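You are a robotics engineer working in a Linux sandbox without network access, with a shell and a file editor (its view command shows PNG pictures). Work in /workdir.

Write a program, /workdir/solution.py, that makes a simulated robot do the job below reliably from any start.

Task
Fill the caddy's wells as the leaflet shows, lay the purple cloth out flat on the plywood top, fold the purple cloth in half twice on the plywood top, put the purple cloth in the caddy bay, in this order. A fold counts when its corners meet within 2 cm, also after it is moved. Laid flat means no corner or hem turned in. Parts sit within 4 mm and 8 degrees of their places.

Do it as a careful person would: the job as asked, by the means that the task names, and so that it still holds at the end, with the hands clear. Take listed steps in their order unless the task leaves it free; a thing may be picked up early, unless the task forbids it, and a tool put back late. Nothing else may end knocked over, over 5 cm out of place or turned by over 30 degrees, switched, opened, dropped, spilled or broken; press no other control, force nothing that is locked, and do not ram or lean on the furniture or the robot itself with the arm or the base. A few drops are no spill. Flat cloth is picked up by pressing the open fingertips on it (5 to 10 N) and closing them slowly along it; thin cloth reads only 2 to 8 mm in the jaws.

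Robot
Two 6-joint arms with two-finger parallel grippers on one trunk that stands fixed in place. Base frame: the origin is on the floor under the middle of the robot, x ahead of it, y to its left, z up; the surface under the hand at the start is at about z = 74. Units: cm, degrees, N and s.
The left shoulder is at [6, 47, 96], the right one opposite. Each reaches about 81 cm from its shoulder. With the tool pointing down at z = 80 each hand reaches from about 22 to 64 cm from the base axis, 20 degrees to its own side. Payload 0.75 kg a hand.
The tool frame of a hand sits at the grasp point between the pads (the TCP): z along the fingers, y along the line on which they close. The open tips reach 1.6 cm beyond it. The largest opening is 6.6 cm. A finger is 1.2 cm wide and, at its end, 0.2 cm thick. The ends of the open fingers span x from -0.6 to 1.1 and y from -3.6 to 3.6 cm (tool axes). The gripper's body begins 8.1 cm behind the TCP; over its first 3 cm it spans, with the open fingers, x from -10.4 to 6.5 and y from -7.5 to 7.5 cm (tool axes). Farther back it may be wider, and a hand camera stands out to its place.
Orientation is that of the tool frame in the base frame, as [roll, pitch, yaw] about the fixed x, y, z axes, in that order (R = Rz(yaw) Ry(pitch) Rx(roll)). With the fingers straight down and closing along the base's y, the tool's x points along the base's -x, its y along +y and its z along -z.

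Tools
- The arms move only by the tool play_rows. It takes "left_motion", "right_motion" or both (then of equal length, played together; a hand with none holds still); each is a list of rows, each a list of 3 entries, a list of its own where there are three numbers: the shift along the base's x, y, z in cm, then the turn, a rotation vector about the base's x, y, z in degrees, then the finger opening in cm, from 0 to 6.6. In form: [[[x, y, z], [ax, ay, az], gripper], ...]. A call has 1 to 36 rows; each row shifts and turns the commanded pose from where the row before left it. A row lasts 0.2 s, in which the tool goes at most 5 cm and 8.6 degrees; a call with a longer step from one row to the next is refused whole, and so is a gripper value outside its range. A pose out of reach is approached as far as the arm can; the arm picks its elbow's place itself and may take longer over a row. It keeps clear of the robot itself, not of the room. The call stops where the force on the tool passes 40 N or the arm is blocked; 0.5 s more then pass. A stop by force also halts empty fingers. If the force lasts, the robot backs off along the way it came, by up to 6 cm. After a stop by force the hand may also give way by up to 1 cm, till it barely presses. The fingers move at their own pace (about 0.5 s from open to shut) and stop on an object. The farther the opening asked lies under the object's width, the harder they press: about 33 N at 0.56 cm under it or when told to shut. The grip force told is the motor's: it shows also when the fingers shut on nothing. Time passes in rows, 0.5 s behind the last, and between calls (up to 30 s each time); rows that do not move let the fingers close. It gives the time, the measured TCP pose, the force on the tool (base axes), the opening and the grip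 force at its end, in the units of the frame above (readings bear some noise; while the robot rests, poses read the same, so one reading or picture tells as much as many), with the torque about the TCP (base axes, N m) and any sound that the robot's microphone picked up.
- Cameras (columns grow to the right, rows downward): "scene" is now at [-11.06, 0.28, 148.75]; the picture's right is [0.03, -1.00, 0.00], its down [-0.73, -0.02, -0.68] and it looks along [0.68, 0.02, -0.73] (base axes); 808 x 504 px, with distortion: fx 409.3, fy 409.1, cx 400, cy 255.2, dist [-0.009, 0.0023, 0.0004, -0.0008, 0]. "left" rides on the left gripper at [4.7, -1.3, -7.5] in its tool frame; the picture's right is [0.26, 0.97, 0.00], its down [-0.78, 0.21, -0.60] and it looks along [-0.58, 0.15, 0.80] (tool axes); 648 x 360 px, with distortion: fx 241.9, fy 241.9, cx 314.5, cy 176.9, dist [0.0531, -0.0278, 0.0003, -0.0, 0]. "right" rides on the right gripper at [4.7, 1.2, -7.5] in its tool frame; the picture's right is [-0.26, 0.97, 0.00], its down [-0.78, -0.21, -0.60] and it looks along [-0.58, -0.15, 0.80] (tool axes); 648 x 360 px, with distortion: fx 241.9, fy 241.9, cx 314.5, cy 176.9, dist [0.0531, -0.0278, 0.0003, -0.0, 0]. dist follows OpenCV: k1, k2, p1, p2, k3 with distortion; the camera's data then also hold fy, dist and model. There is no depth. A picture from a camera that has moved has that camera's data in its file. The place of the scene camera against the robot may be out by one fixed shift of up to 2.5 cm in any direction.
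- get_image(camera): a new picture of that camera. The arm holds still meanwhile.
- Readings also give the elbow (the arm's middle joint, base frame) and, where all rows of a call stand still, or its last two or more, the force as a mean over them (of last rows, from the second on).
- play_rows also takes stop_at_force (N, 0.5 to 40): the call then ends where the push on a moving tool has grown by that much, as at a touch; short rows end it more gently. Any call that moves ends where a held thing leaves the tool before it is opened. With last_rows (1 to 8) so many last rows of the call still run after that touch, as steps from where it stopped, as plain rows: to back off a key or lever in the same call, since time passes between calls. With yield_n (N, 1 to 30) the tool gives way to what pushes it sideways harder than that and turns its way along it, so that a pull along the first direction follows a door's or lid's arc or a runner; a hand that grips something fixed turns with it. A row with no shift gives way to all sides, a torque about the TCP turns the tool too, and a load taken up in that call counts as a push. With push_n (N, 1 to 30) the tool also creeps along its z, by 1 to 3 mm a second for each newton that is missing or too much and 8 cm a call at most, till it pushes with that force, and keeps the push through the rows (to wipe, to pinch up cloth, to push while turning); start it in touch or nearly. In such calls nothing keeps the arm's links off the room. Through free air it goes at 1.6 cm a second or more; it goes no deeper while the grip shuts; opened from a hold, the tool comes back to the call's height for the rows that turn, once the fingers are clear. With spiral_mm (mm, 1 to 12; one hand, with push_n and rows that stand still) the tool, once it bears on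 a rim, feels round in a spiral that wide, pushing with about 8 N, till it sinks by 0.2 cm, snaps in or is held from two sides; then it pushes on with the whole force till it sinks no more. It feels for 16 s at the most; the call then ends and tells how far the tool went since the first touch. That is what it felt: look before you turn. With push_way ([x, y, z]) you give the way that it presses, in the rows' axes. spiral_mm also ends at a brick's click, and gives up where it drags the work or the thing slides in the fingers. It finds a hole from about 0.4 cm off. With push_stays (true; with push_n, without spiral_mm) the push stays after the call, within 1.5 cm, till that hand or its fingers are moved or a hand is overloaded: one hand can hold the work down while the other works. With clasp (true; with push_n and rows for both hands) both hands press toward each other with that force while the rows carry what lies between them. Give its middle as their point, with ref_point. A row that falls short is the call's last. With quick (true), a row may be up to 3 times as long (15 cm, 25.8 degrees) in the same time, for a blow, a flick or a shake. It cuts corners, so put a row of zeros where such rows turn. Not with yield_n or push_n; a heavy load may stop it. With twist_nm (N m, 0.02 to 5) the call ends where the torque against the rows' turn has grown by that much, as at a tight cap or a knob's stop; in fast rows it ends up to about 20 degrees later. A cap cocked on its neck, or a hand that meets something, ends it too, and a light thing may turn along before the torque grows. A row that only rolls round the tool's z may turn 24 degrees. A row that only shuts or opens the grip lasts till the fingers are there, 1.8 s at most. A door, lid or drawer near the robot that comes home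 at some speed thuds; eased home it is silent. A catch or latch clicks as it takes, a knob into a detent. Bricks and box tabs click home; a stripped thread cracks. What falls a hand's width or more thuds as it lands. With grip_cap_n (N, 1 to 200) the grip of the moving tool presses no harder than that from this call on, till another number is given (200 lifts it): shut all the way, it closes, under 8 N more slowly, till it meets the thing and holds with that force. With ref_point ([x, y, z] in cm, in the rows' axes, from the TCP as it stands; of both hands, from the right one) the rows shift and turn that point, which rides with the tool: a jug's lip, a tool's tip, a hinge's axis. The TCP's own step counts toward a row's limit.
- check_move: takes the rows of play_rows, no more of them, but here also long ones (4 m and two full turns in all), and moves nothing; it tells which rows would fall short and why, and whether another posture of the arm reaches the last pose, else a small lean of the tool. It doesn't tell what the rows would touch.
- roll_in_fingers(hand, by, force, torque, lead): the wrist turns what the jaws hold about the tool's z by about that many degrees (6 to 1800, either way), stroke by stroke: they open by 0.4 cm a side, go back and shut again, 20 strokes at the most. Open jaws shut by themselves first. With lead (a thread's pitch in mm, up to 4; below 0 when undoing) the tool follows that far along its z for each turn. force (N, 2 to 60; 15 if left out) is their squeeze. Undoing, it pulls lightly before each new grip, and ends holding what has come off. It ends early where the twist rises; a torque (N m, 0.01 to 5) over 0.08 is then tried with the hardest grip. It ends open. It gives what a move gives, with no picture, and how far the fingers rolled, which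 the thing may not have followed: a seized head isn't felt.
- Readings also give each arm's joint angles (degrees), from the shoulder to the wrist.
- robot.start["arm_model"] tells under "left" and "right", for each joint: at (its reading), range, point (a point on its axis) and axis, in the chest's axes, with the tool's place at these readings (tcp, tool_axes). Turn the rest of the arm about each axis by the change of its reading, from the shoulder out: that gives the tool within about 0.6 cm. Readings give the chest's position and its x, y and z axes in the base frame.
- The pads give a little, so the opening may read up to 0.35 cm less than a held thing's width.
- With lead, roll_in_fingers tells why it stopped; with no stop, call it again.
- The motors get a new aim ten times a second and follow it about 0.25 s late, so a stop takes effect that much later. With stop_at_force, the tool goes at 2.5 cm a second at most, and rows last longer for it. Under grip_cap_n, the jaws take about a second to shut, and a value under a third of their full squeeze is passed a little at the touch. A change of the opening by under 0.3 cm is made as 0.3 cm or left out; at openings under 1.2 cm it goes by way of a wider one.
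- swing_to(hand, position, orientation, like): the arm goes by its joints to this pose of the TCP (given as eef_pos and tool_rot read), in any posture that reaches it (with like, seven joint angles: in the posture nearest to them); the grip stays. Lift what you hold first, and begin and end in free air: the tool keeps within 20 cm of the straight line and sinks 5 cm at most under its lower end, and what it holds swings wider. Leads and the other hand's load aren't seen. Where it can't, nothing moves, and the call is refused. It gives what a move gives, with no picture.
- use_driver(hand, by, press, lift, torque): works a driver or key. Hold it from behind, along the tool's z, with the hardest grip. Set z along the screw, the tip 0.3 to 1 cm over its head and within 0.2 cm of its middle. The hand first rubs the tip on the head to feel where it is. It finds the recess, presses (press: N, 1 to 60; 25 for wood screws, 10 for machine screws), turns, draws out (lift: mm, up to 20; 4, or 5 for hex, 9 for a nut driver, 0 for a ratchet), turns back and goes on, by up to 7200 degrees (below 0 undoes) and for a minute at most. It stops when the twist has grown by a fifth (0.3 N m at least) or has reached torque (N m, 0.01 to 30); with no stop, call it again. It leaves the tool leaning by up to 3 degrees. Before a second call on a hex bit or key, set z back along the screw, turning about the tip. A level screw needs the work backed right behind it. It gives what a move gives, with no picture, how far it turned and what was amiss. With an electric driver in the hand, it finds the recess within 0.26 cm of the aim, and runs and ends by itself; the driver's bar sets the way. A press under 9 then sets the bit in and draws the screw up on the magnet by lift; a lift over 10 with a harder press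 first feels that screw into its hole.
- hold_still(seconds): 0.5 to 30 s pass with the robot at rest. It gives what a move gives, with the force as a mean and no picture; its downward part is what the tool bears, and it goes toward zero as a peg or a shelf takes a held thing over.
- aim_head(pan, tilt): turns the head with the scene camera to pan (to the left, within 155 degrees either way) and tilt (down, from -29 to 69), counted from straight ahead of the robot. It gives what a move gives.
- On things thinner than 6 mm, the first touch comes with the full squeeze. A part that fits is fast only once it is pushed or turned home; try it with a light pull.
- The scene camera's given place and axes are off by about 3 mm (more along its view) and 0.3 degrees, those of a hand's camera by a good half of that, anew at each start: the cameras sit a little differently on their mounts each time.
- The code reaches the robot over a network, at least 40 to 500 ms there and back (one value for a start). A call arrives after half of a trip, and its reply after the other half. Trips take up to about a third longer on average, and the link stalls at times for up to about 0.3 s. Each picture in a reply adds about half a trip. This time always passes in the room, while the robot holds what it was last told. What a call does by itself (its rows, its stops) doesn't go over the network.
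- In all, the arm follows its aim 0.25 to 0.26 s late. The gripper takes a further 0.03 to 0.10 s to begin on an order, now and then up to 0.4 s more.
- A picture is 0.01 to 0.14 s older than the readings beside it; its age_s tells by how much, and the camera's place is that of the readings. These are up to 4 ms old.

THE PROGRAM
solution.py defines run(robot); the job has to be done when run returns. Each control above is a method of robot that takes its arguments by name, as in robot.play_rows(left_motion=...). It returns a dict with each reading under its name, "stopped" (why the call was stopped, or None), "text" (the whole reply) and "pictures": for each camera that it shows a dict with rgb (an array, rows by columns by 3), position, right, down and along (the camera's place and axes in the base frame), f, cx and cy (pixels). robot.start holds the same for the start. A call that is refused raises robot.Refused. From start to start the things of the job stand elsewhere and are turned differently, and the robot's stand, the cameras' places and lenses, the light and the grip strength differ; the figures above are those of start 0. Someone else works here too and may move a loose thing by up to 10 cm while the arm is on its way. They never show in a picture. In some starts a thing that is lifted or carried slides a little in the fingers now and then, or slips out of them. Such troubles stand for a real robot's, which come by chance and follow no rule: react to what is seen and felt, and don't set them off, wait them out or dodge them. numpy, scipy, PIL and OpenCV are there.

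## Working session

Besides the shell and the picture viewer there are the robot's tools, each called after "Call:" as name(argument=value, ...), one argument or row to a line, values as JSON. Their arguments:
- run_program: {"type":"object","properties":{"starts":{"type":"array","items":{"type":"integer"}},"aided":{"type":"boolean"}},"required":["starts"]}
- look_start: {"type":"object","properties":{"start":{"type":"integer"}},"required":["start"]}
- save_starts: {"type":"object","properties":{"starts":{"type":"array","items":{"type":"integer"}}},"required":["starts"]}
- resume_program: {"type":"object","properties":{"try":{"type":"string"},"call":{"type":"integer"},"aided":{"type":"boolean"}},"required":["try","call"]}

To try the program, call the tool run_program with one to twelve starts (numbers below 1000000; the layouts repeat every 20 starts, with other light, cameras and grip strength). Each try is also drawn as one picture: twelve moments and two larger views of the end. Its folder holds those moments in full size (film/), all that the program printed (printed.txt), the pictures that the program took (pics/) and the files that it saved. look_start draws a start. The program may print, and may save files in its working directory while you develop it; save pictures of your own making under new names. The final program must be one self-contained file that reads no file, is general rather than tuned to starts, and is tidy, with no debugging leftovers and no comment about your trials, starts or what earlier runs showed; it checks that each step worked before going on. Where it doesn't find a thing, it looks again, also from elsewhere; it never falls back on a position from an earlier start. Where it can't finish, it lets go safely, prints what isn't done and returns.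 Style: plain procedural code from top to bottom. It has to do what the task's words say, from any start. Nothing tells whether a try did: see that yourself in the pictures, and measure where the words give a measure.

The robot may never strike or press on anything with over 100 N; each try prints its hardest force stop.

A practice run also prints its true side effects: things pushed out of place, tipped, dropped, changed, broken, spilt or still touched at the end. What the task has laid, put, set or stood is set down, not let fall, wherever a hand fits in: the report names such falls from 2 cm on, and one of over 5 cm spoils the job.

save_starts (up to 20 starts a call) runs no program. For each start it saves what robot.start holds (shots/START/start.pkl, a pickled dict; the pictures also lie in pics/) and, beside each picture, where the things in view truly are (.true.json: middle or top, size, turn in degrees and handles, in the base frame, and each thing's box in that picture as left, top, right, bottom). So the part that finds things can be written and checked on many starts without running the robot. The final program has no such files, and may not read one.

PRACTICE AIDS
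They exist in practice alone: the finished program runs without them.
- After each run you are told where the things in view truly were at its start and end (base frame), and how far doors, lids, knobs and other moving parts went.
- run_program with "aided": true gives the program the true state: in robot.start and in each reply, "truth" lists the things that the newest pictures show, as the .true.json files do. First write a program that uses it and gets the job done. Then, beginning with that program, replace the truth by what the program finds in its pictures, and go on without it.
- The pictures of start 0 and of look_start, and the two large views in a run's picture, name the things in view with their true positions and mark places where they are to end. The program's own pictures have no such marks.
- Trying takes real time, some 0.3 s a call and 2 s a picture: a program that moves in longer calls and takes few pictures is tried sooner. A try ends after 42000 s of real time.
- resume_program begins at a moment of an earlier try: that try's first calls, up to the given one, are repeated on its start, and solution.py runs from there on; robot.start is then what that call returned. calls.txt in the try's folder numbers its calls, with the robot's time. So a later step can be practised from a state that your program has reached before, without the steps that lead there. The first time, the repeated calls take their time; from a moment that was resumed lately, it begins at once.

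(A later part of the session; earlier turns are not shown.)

```bash
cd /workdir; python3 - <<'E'
import numpy as np, itertools
C={264:[[33.2,2.6,74.5],[33.3,2.3,74.8],[33.0,2.4,74.9],[32.6,2.0,75.5]],
265:[[22.2,1.2,75.2],[24.9,-1.5,74.7],[22.4,1.8,75.1],[22.3,1.9,74.5]],
266:[[32.8,-12.9,75.0],[33.0,-12.1,74.9],[33.3,-12.3,74.7],[33.4,-12.0,74.5]],
267:[[22.9,2.9,74.7],[22.8,2.4,75.9],[23.5,3.4,74.5],[23.1,3.3,74.6]],
268:[[33.1,2.8,74.5],[32.6,2.9,75.0],[32.3,2.7,75.1],[32.0,1.4,75.4]],
269:[[32.2,2.0,75.1],[32.0,1.6,75.4],[33.2,2.4,74.5],[32.8,2.3,74.9]],
270:[[33.0,-2.9,75.6],[32.9,-2.8,74.5],[33.0,-3.2,74.8],[32.9,-2.6,74.8]],
271:[[33.2,2.2,75.2],[33.5,2.1,74.9],[33.3,1.6,76.6],[33.5,1.8,76.3]],
272:[[33.0,-7.6,74.7],[33.1,-7.6,74.5],[32.4,-8.2,75.4],[32.5,-7.5,74.8]],
273:[[32.8,-8.5,75.2],[32.9,-8.2,74.5],[32.8,-8.3,74.6],[32.7,-7.8,74.8]],
274:[[32.3,1.8,75.6],[33.0,2.6,74.9],[32.8,2.4,74.7],[32.9,2.6,74.5]],
275:[[22.7,-8.2,75.1],[22.8,-7.5,75.3],[23.0,-7.4,74.8],[23.3,-7.2,74.8]]}
for s,c in C.items():
    c=np.array(c);print(s,'3D %.2f  2D %.2f'%tuple(max(np.linalg.norm((a-b)[:n]) for a,b in itertools.combinations(c,2)) for n in (3,2)))
E
timeout 250 python3 t151.py 072; cp tmp/a.png tmp/b.png; timeout 250 python3 t152.py 072
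```

```text
264 3D 1.31  2D 0.85
265 3D 4.28  2D 4.28
266 3D 1.19  2D 1.08
267 3D 1.86  2D 1.22
268 3D 1.99  2D 1.78
269 3D 1.70  2D 1.44
270 3D 1.11  2D 0.61
271 3D 1.78  2D 0.61
272 3D 1.29  2D 0.92
273 3D 0.81  2D 0.71
274 3D 1.49  2D 1.06
275 3D 1.20  2D 1.17
264 [('358', 1.0), ('384', 0.49), ('418', 0.22), ('421', 0.23), ('424', 0.23), ('427', 0.23), ('429', 0.23), ('461', 0.26)] flat [30.4 30.2] strip [15.  30.4]
265 [('403', 0.93), ('429', 0.51), ('456', 0.23), ('459', 0.23), ('462', 0.23), ('465', 0.23), ('467', 0.23), ('499', 0.26)] flat [28.1 30.4] strip [15.4 30.6]
266 [('329', 1.01), ('354', 0.5), ('380', 0.26), ('383', 0.26), ('386', 0.26), ('389', 0.26), ('391', 0.26), ('431', 0.27)] flat [30.3 30.4] strip [15.3 30.5]
267 [('509', 0.98), ('534', 0.5), ('560', 0.24), ('563', 0.24), ('564', 0.25), ('603', 0.26)] flat [30.  30.5] strip [15.2 30.6]
268 [('367', 1.01), ('392', 0.5), ('418', 0.23), ('419', 0.23), ('451', 0.28)] flat [30.4 30.4] strip [14.9 30.5]
269 [('345', 1.02), ('370', 0.5), ('398', 0.23), ('401', 0.24), ('402', 0.24), ('434', 0.27)] flat [30.4 30.6] strip [15.1 30.8]
270 [('326', 0.98), ('354', 0.5), ('380', 0.22), ('383', 0.22), ('386', 0.22), ('389', 0.22), ('391', 0.22), ('423', 0.26)] flat [29.9 30.2] strip [15.2 30.2]
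271 [('461', 1.01), ('487', 0.51), ('513', 0.23), ('516', 0.23), ('520', 0.24), ('521', 0.24), ('554', 0.27)] flat [30.7 30.4] strip [15.5 30.6]
272 [('439', 1.01), ('464', 0.5), ('497', 0.26), ('500', 0.26), ('503', 0.26), ('506', 0.26), ('508', 0.26), ('540', 0.27)] flat [30.5 30.4] strip [15.3 30.4]
273 [('399', 1.0), ('425', 0.51), ('451', 0.25), ('454', 0.25), ('457', 0.25), ('458', 0.25), ('490', 0.26)] flat [30.4 30.3] strip [15.5 30.3]
274 [('428', 1.01), ('461', 0.5), ('487', 0.23), ('491', 0.23), ('494', 0.23), ('497', 0.23), ('499', 0.23), ('531', 0.28)] flat [30.2 30.6] strip [15.2 30.6]
275 [('502', 1.0), ('527', 0.5), ('553', 0.26), ('554', 0.26), ('593', 0.27)] flat [30.2 30.1] strip [15.  30.4]
264 433 [15.7 15.7] | 264 469 [15.6 16.1] | Done.
265 471 [15.8 15.4] | 265 507 [15.7 15.9] | Done.
266 395 [15.6 15.5] | 266 449 [15.4 15.4] | Done.
267 568 [15.4 15.4] | 267 610 [15.2 15.2] | Done.
268 423 [15.5 15.8] | 268 459 [15.7 15.7] | Done.
269 406 [16.1 15.9] | 269 442 [15.9 15.9] | Done.
270 395 [15.3 15.2] | 270 431 [15.2 15.3] | Done.
271 525 [16.  15.7] | 271 562 [15.9 16.1] | Done.
272 512 [16.  15.6] | 272 548 [16.5 17.6] | Done.
273 462 [15.6 15.4] | 273 498 [16.  16.8] | Done.
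274 503 [15.6 15.8] | 274 539 [15.8 15.9] | Done.
275 558 [15.5 15.4] | 275 601 [15.1 14.9] | Done.
```

View /workdir/tmp/b.png

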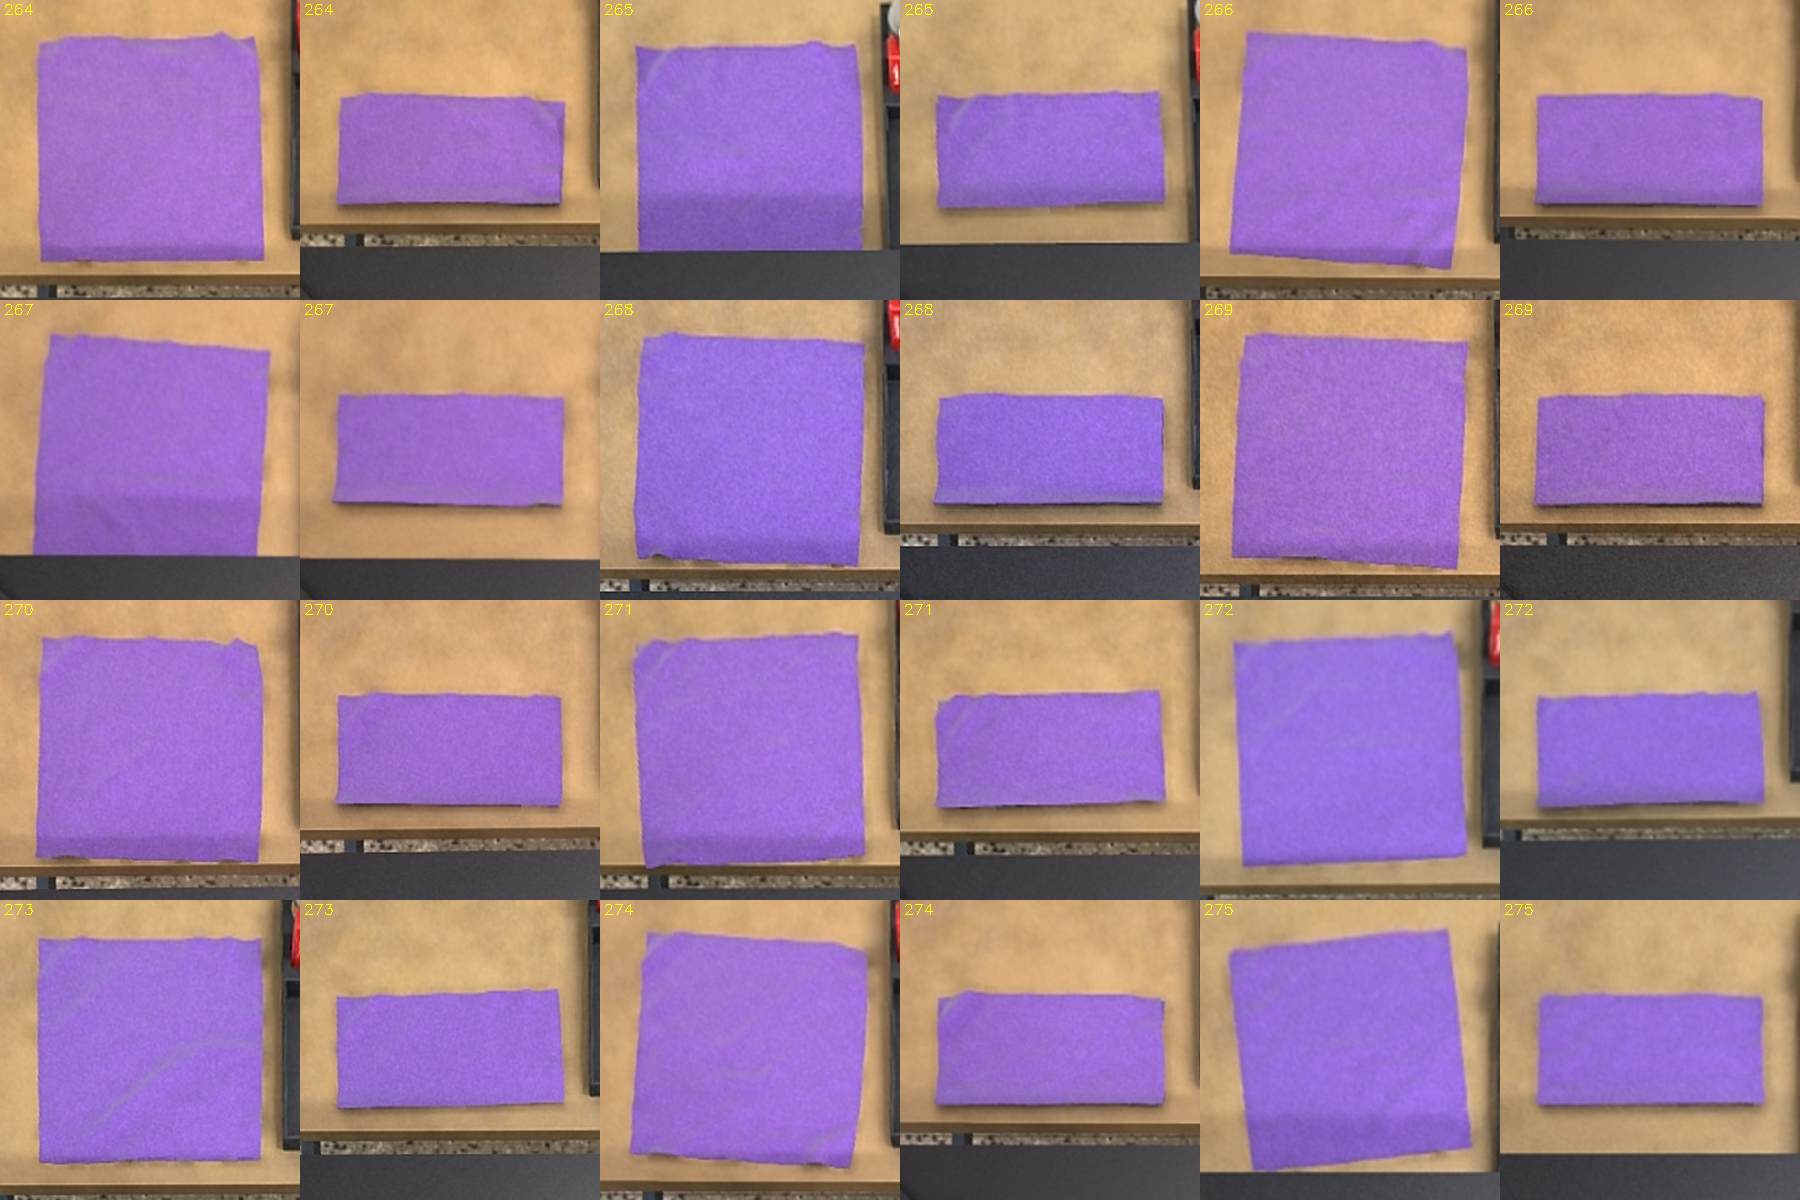

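View /workdir/tmp/a.png

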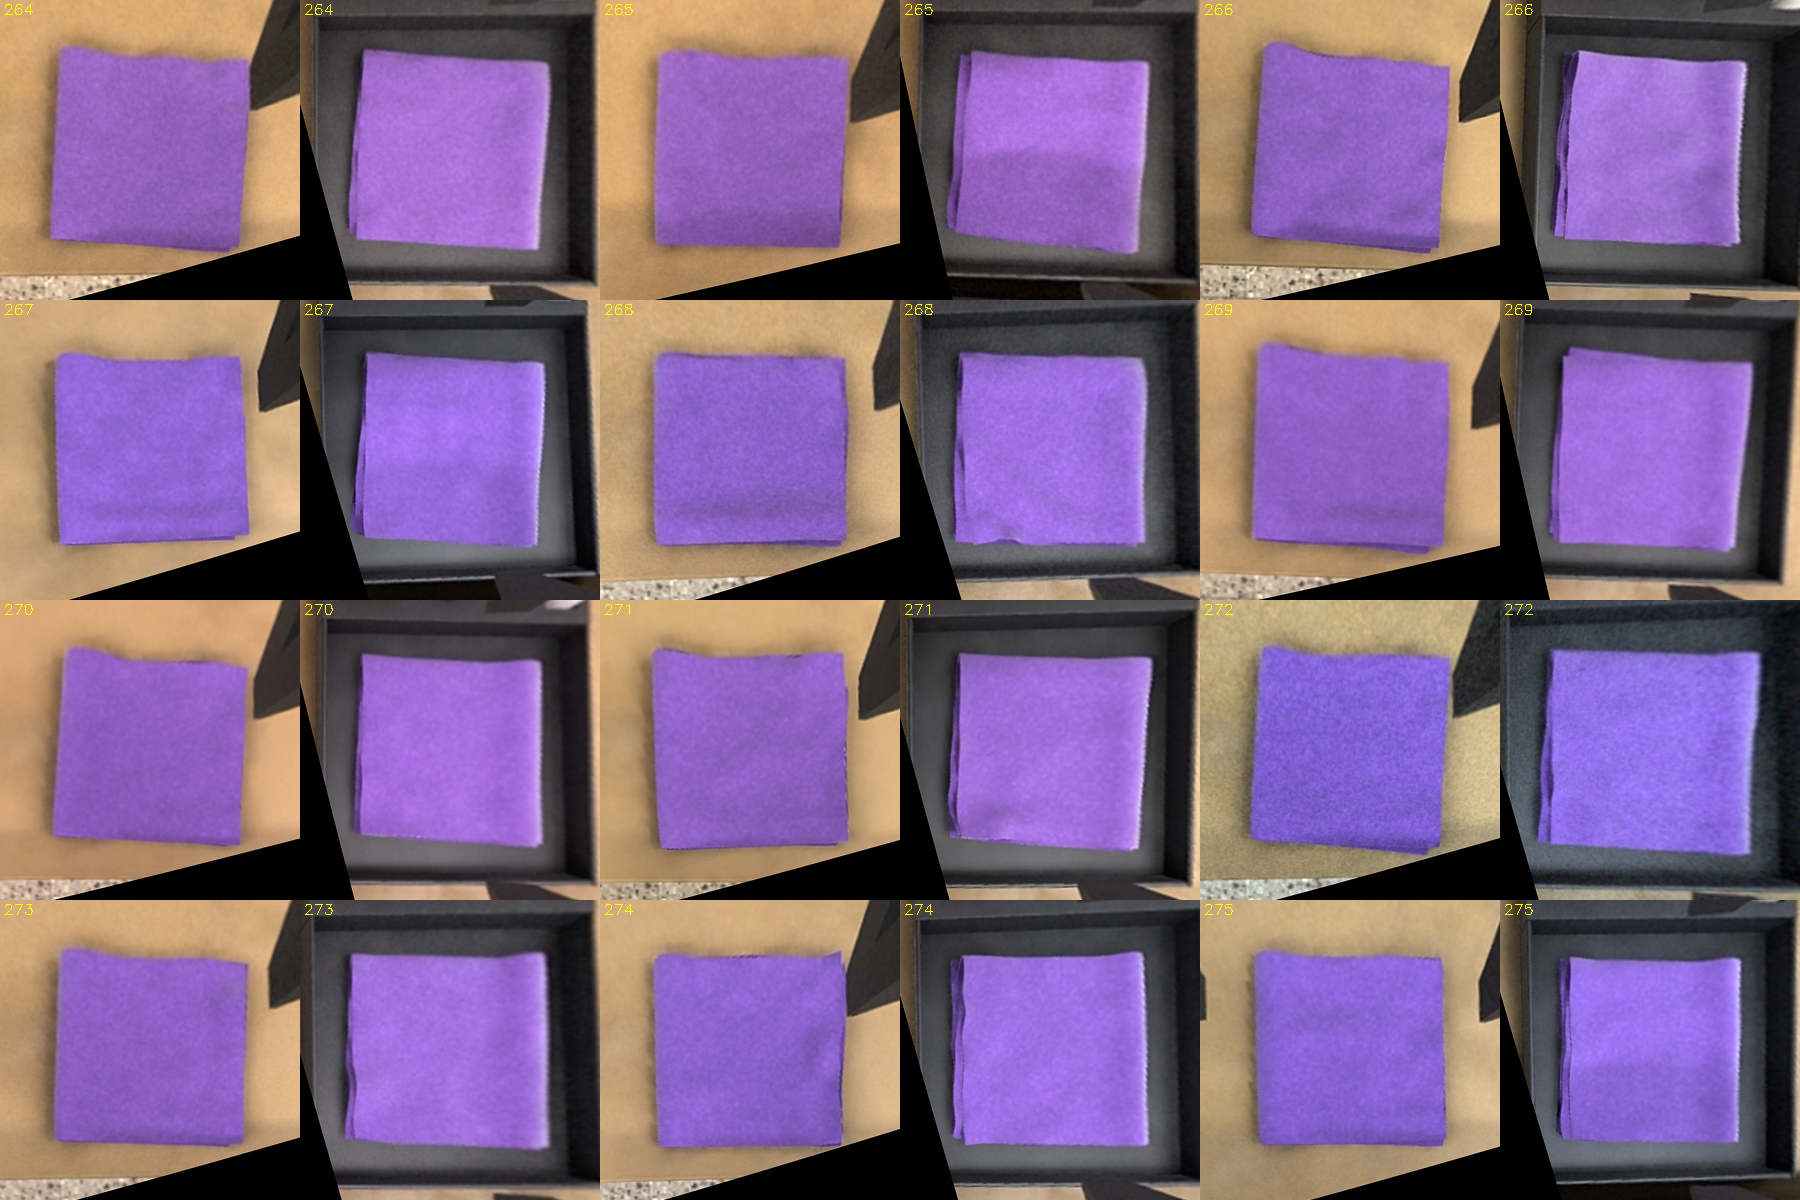

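```bash
cd /workdir && ls runs/072_start265/pics | grep png | sort -n | tail -42 | tr '\n' ' '; cat > t159.py <<'E'
import sys,cv2,numpy as np,glob
fs=sorted(glob.glob('runs/072_start265/pics/*.png'),key=lambda f:int(f.split('/')[-1].split('_')[0]))
fs=[f for f in fs if int(sys.argv[1])<=int(f.split('/')[-1].split('_')[0])<=int(sys.argv[2])]
ims=[]
for f in fs:
    im=cv2.imread(f)
    im=cv2.resize(im[215:395,90:414] if 'scene' in f else im,(486,270),interpolation=cv2.INTER_CUBIC)
    im=np.clip(im*(190/np.percentile(im.mean(2),90)),0,255).astype(np.uint8);cv2.putText(im,f.split('/')[-1],(3,14),0,.5,(0,255,255),1);ims.append(im)
while len(ims)%4: ims.append(ims[0]*0)
cv2.imwrite('tmp/a.png',np.vstack([np.hstack(ims[k:k+4]) for k in range(0,len(ims),4)]))
E
python3 t159.py 375 445; sed -n '/^def folding_place/,/^$/p;/^def place_cost/,/^$/p' final.py; grep -n "NEAREST_X" final.py
```

```text
294_scene.png 300_scene.png 313_scene.png 319_scene.png 321_left.png 332_scene.png 334_left.png 348_scene.png 354_scene.png 356_scene.png 358_left.png 360_left.png 362_left.png 364_left.png 377_scene.png 383_scene.png 385_left.png 397_scene.png 403_scene.png 405_left.png 407_left.png 410_right.png 412_left.png 429_scene.png 431_left.png 433_left.png 440_left.png 455_left.png 456_scene.png 458_left.png 459_scene.png 461_left.png 462_scene.png 464_left.png 465_scene.png 467_scene.png 471_left.png 478_left.png 485_left.png 493_left.png 499_scene.png 507_left.png def place_cost(job, middle, yaw):
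    corners = np.c_[box_corners(middle, yaw, (CLOTH_SIDE, CLOTH_SIDE)), [job["table"]] * 4]
    hem = np.linspace(corners[2], corners[3], 12)
    return (sum(cost for cost, _ in hem_pinches(job, middle, yaw).values()) + 0.3 * abs(yaw)
            + 3 * max(0, near_edge(job) - corners[:, 0].min()) ** 2 + 0.5 * max(0, job["top"][:, 0].min() + 1 - corners[:, 0].min())
            + 20 * max(0, 1 - caddy_distance(job, hem).min()))

def folding_place(job):
    """The middle and yaw at which the flat cloth is best reached by both hands, with a little room for error, and its cost."""
    first = np.array([near_edge(job) - 1, caddy_point(job["caddy"], 0, CADDY_HALF[1], 0)[1]]) + HALF
    costs = {(x, y): place_cost(job, first + (x, y), 0) for x in range(-1, 11) for y in range(1, 8)}
    spots = [(np.mean([costs[x + dx, y + dy] for dx in (-1, 0, 1) for dy in (-1, 0, 1)]), x, y) for x in range(10) for y in range(2, 7)]
    _, x, y = min(spots)
    return first + (x, y), 0.0, costs[x, y]

2043:THINNEST_HOLD, FELT_HEIGHT, NEAREST_X, SHOVE_OPENING = 0.08, 0.3, 27.0, 4.0
2230:    for_fingers = np.max([4.5 - edge, 4 - caddy, 7 - parts, 7 - leaflet, reach - 65, 25 - reach, NEAREST_X - points[:, 0]], 0)
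2502:    room = min(beyond[0] - max(NEAREST_X, near_edge(job)), inside_top(job, beyond), caddy_distance(job, beyond),
2728:        end = np.array([max(NEAREST_X + 1.5 + abs(rots["right"][2, 0]), near_edge(job) + 1.5), centre[1] + 1])
```

View /workdir/tmp/a.png

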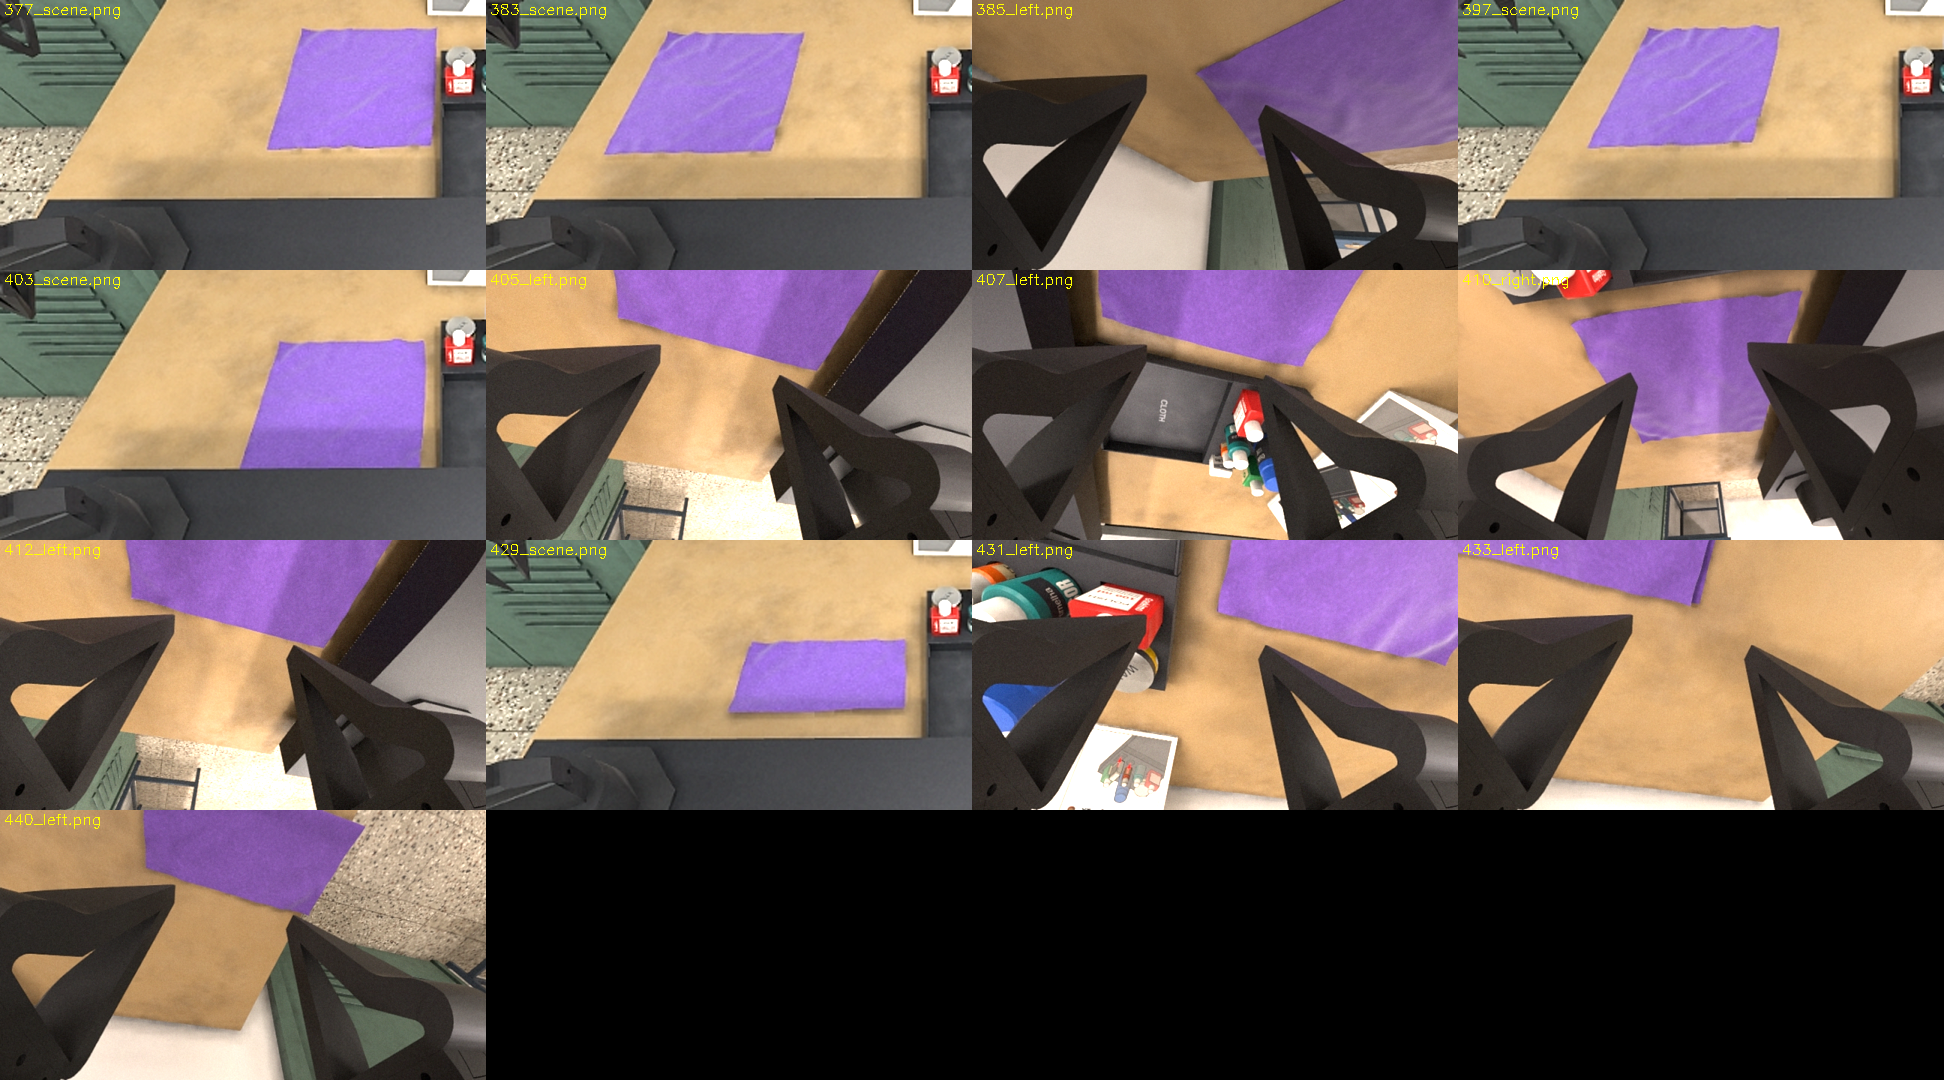

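```bash
cd /workdir && python3 - <<'E'
import numpy as np
# true end states of batch 072: bay, caddy turn, parts, turns of the three flat-sided parts
D={264:((39.5,-5.0),0,[(58.7,1.3),(59.1,-5.9),(59.1,-12.3),(52.6,1.7),(52.7,-4.3),(52.8,-8.8),(52.6,-13.1)],(-93,90,90)),
265:((29.5,-5.8),2,[(48.5,1.2),(49.1,-5.9),(49.2,-12.5),(42.2,1.4),(42.7,-4.5),(42.8,-9.1),(42.8,-13.6)],(-88,92,-88)),
266:((39.6,-20),0,[(58.9,-13.5),(59.3,-20.7),(59.2,-27.3),(52.6,-13.3),(52.8,-19.2),(52.8,-23.7),(52.7,-28.2)],(-91,90,90)),
267:((29.6,-5),0,[(48.8,1.5),(49.2,-5.7),(49.3,-12.2),(42.7,1.8),(42.9,-4.1),(42.8,-8.9),(42.7,-13.2)],(178,-90,89)),
268:((39.6,-5),0,[(58.8,1.6),(59.3,-5.7),(59.1,-12.3),(52.6,1.9),(52.8,-4.2),(52.8,-8.9),(52.7,-13.0)],(90,89,90)),
269:((39.7,-5),0,[(58.8,1.5),(59.4,-5.8),(59.4,-12.2),(52.6,1.7),(52.9,-4.2),(53.0,-8.8),(53.0,-13.1)],(-90,-90,91)),
270:((39.6,-10),0,[(58.9,-3.7),(59.1,-10.9),(59.1,-17.3),(52.6,-3.3),(52.7,-9.2),(52.9,-13.9),(52.8,-18.0)],(180,90,-90)),
271:((39.7,-4.9),0,[(58.9,1.5),(59.3,-5.7),(59.4,-12.1),(52.8,2.0),(52.9,-4.1),(52.9,-8.6),(52.9,-12.9)],(-180,-90,90)),
272:((39.6,-15),0,[(58.9,-8.6),(59.3,-15.7),(59.1,-22.3),(52.7,-8.1),(52.7,-14.1),(52.8,-18.7),(52.8,-23.1)],(90,-90,90)),
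273:((39.6,-15.1),0,[(58.7,-8.7),(59.2,-15.8),(59.3,-22.3),(52.5,-8.3),(52.7,-14.3),(52.8,-18.9),(52.8,-23.2)],(-90,91,-89)),
274:((39.6,-5),0,[(58.8,1.4),(59.2,-5.8),(59.1,-12.3),(52.5,1.7),(52.7,-4.2),(52.8,-8.7),(52.7,-13.2)],(90,-89,90)),
275:((29.6,-15),0,[(48.9,-8.6),(49.2,-15.8),(49.3,-22.2),(42.5,-8.1),(42.9,-14.2),(42.8,-18.9),(42.9,-23.2)],(-90,-90,-90))}
S=np.array([(12.8,6.4),(13.2,-.8),(13.2,-7.2),(6.6,6.8),(6.8,.8),(6.8,-3.8),(6.8,-8.1)])+[6.4,0]
for s,(b,t,P,T) in D.items():
    c,n=np.cos(np.radians(t)),np.sin(np.radians(t))
    print(s,'off %.2f cm, %d deg'%(np.linalg.norm(np.array(P)-b-S@np.array([[c,n],[-n,c]]),axis=1).max(),np.abs((np.array(T)-t+45)%90-45).max()),end='; ')
E
echo; echo "earlier uses of 264-275:" $(ls -d runs/*_start26[4-9] runs/*_start27[0-5] shots/26[4-9] shots/27[0-5] 2>/dev/null | grep -v "^runs/072")
cmp solution.py runs/072_start275/solution.py && echo "solution.py is the tested file"
grep -nE "open\(|pickle|imwrite|np\.save|np\.load|truth|DEV|\bnote\(|sleep|TODO" solution.py; grep -n "print(" solution.py; grep -nE "^(import|from) " solution.py; grep -niE '(#|""").*\b(trial|batch|earlier|tries showed|start [0-9]|debug|was seen|tested)' solution.py; cat runs/072_start*/printed.txt | sort | uniq -c
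```

```text
264 off 0.14 cm, 3 deg; 265 off 0.24 cm, 0 deg; 266 off 0.14 cm, 1 deg; 267 off 0.14 cm, 2 deg; 268 off 0.20 cm, 1 deg; 269 off 0.14 cm, 1 deg; 270 off 0.14 cm, 0 deg; 271 off 0.14 cm, 0 deg; 272 off 0.14 cm, 0 deg; 273 off 0.10 cm, 1 deg; 274 off 0.14 cm, 1 deg; 275 off 0.14 cm, 0 deg; 
earlier uses of 264-275:
solution.py is the tested file
3080:    print("Not done: " + undone if undone else "Done.")
7:import functools
8:import itertools
9:import math
11:import cv2
12:import numpy as np
13:from scipy import ndimage
14:from scipy.optimize import least_squares
15:from scipy.spatial.transform import Rotation
1573:    """Follow the caddy in a scene picture, wherever it has been pushed to. Gives whether it was seen."""
     12 Done.
```

View /workdir/runs/072_start272/film.png

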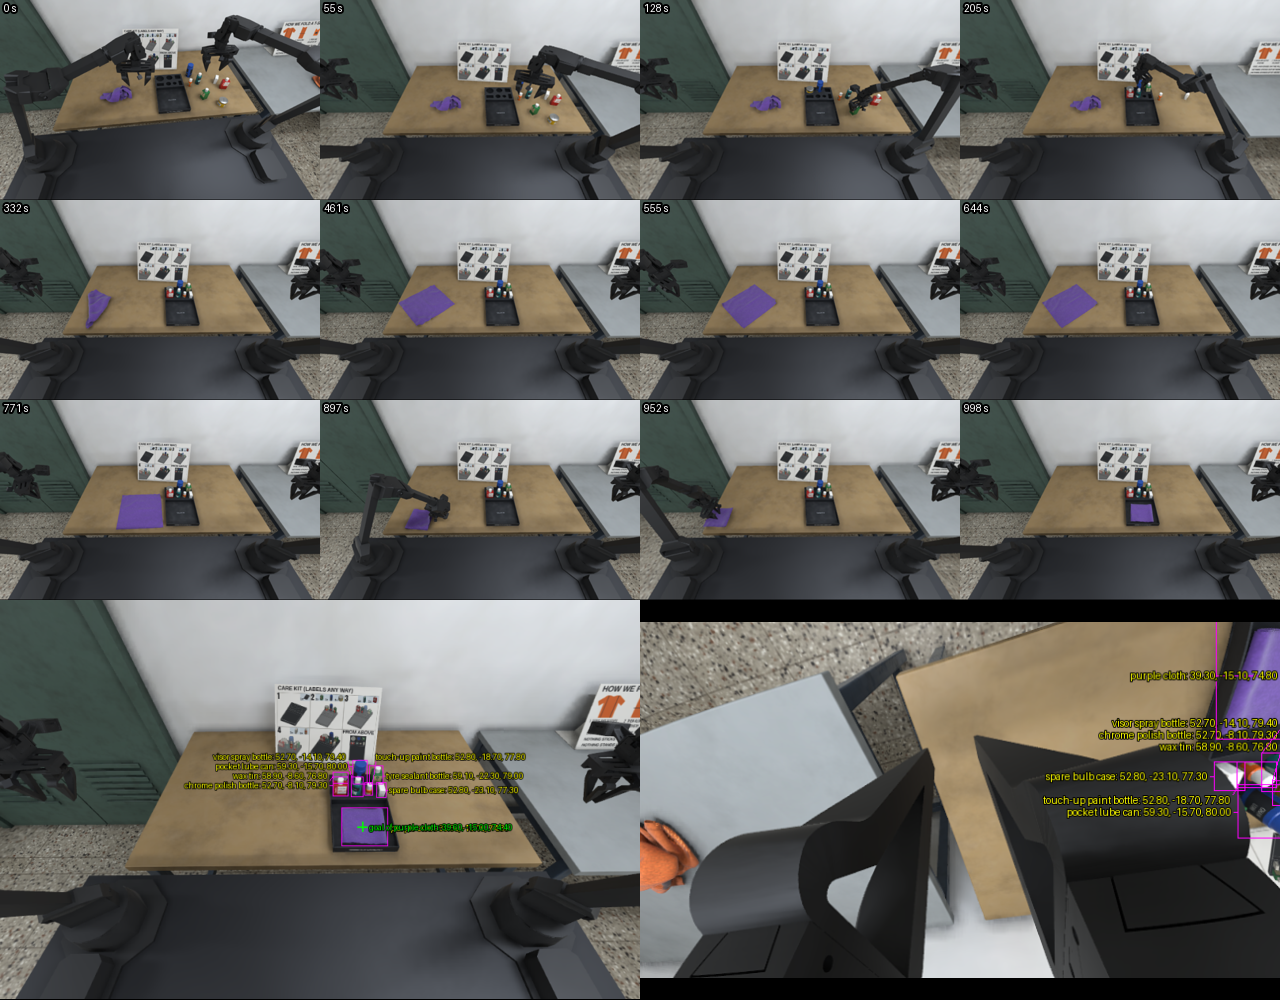

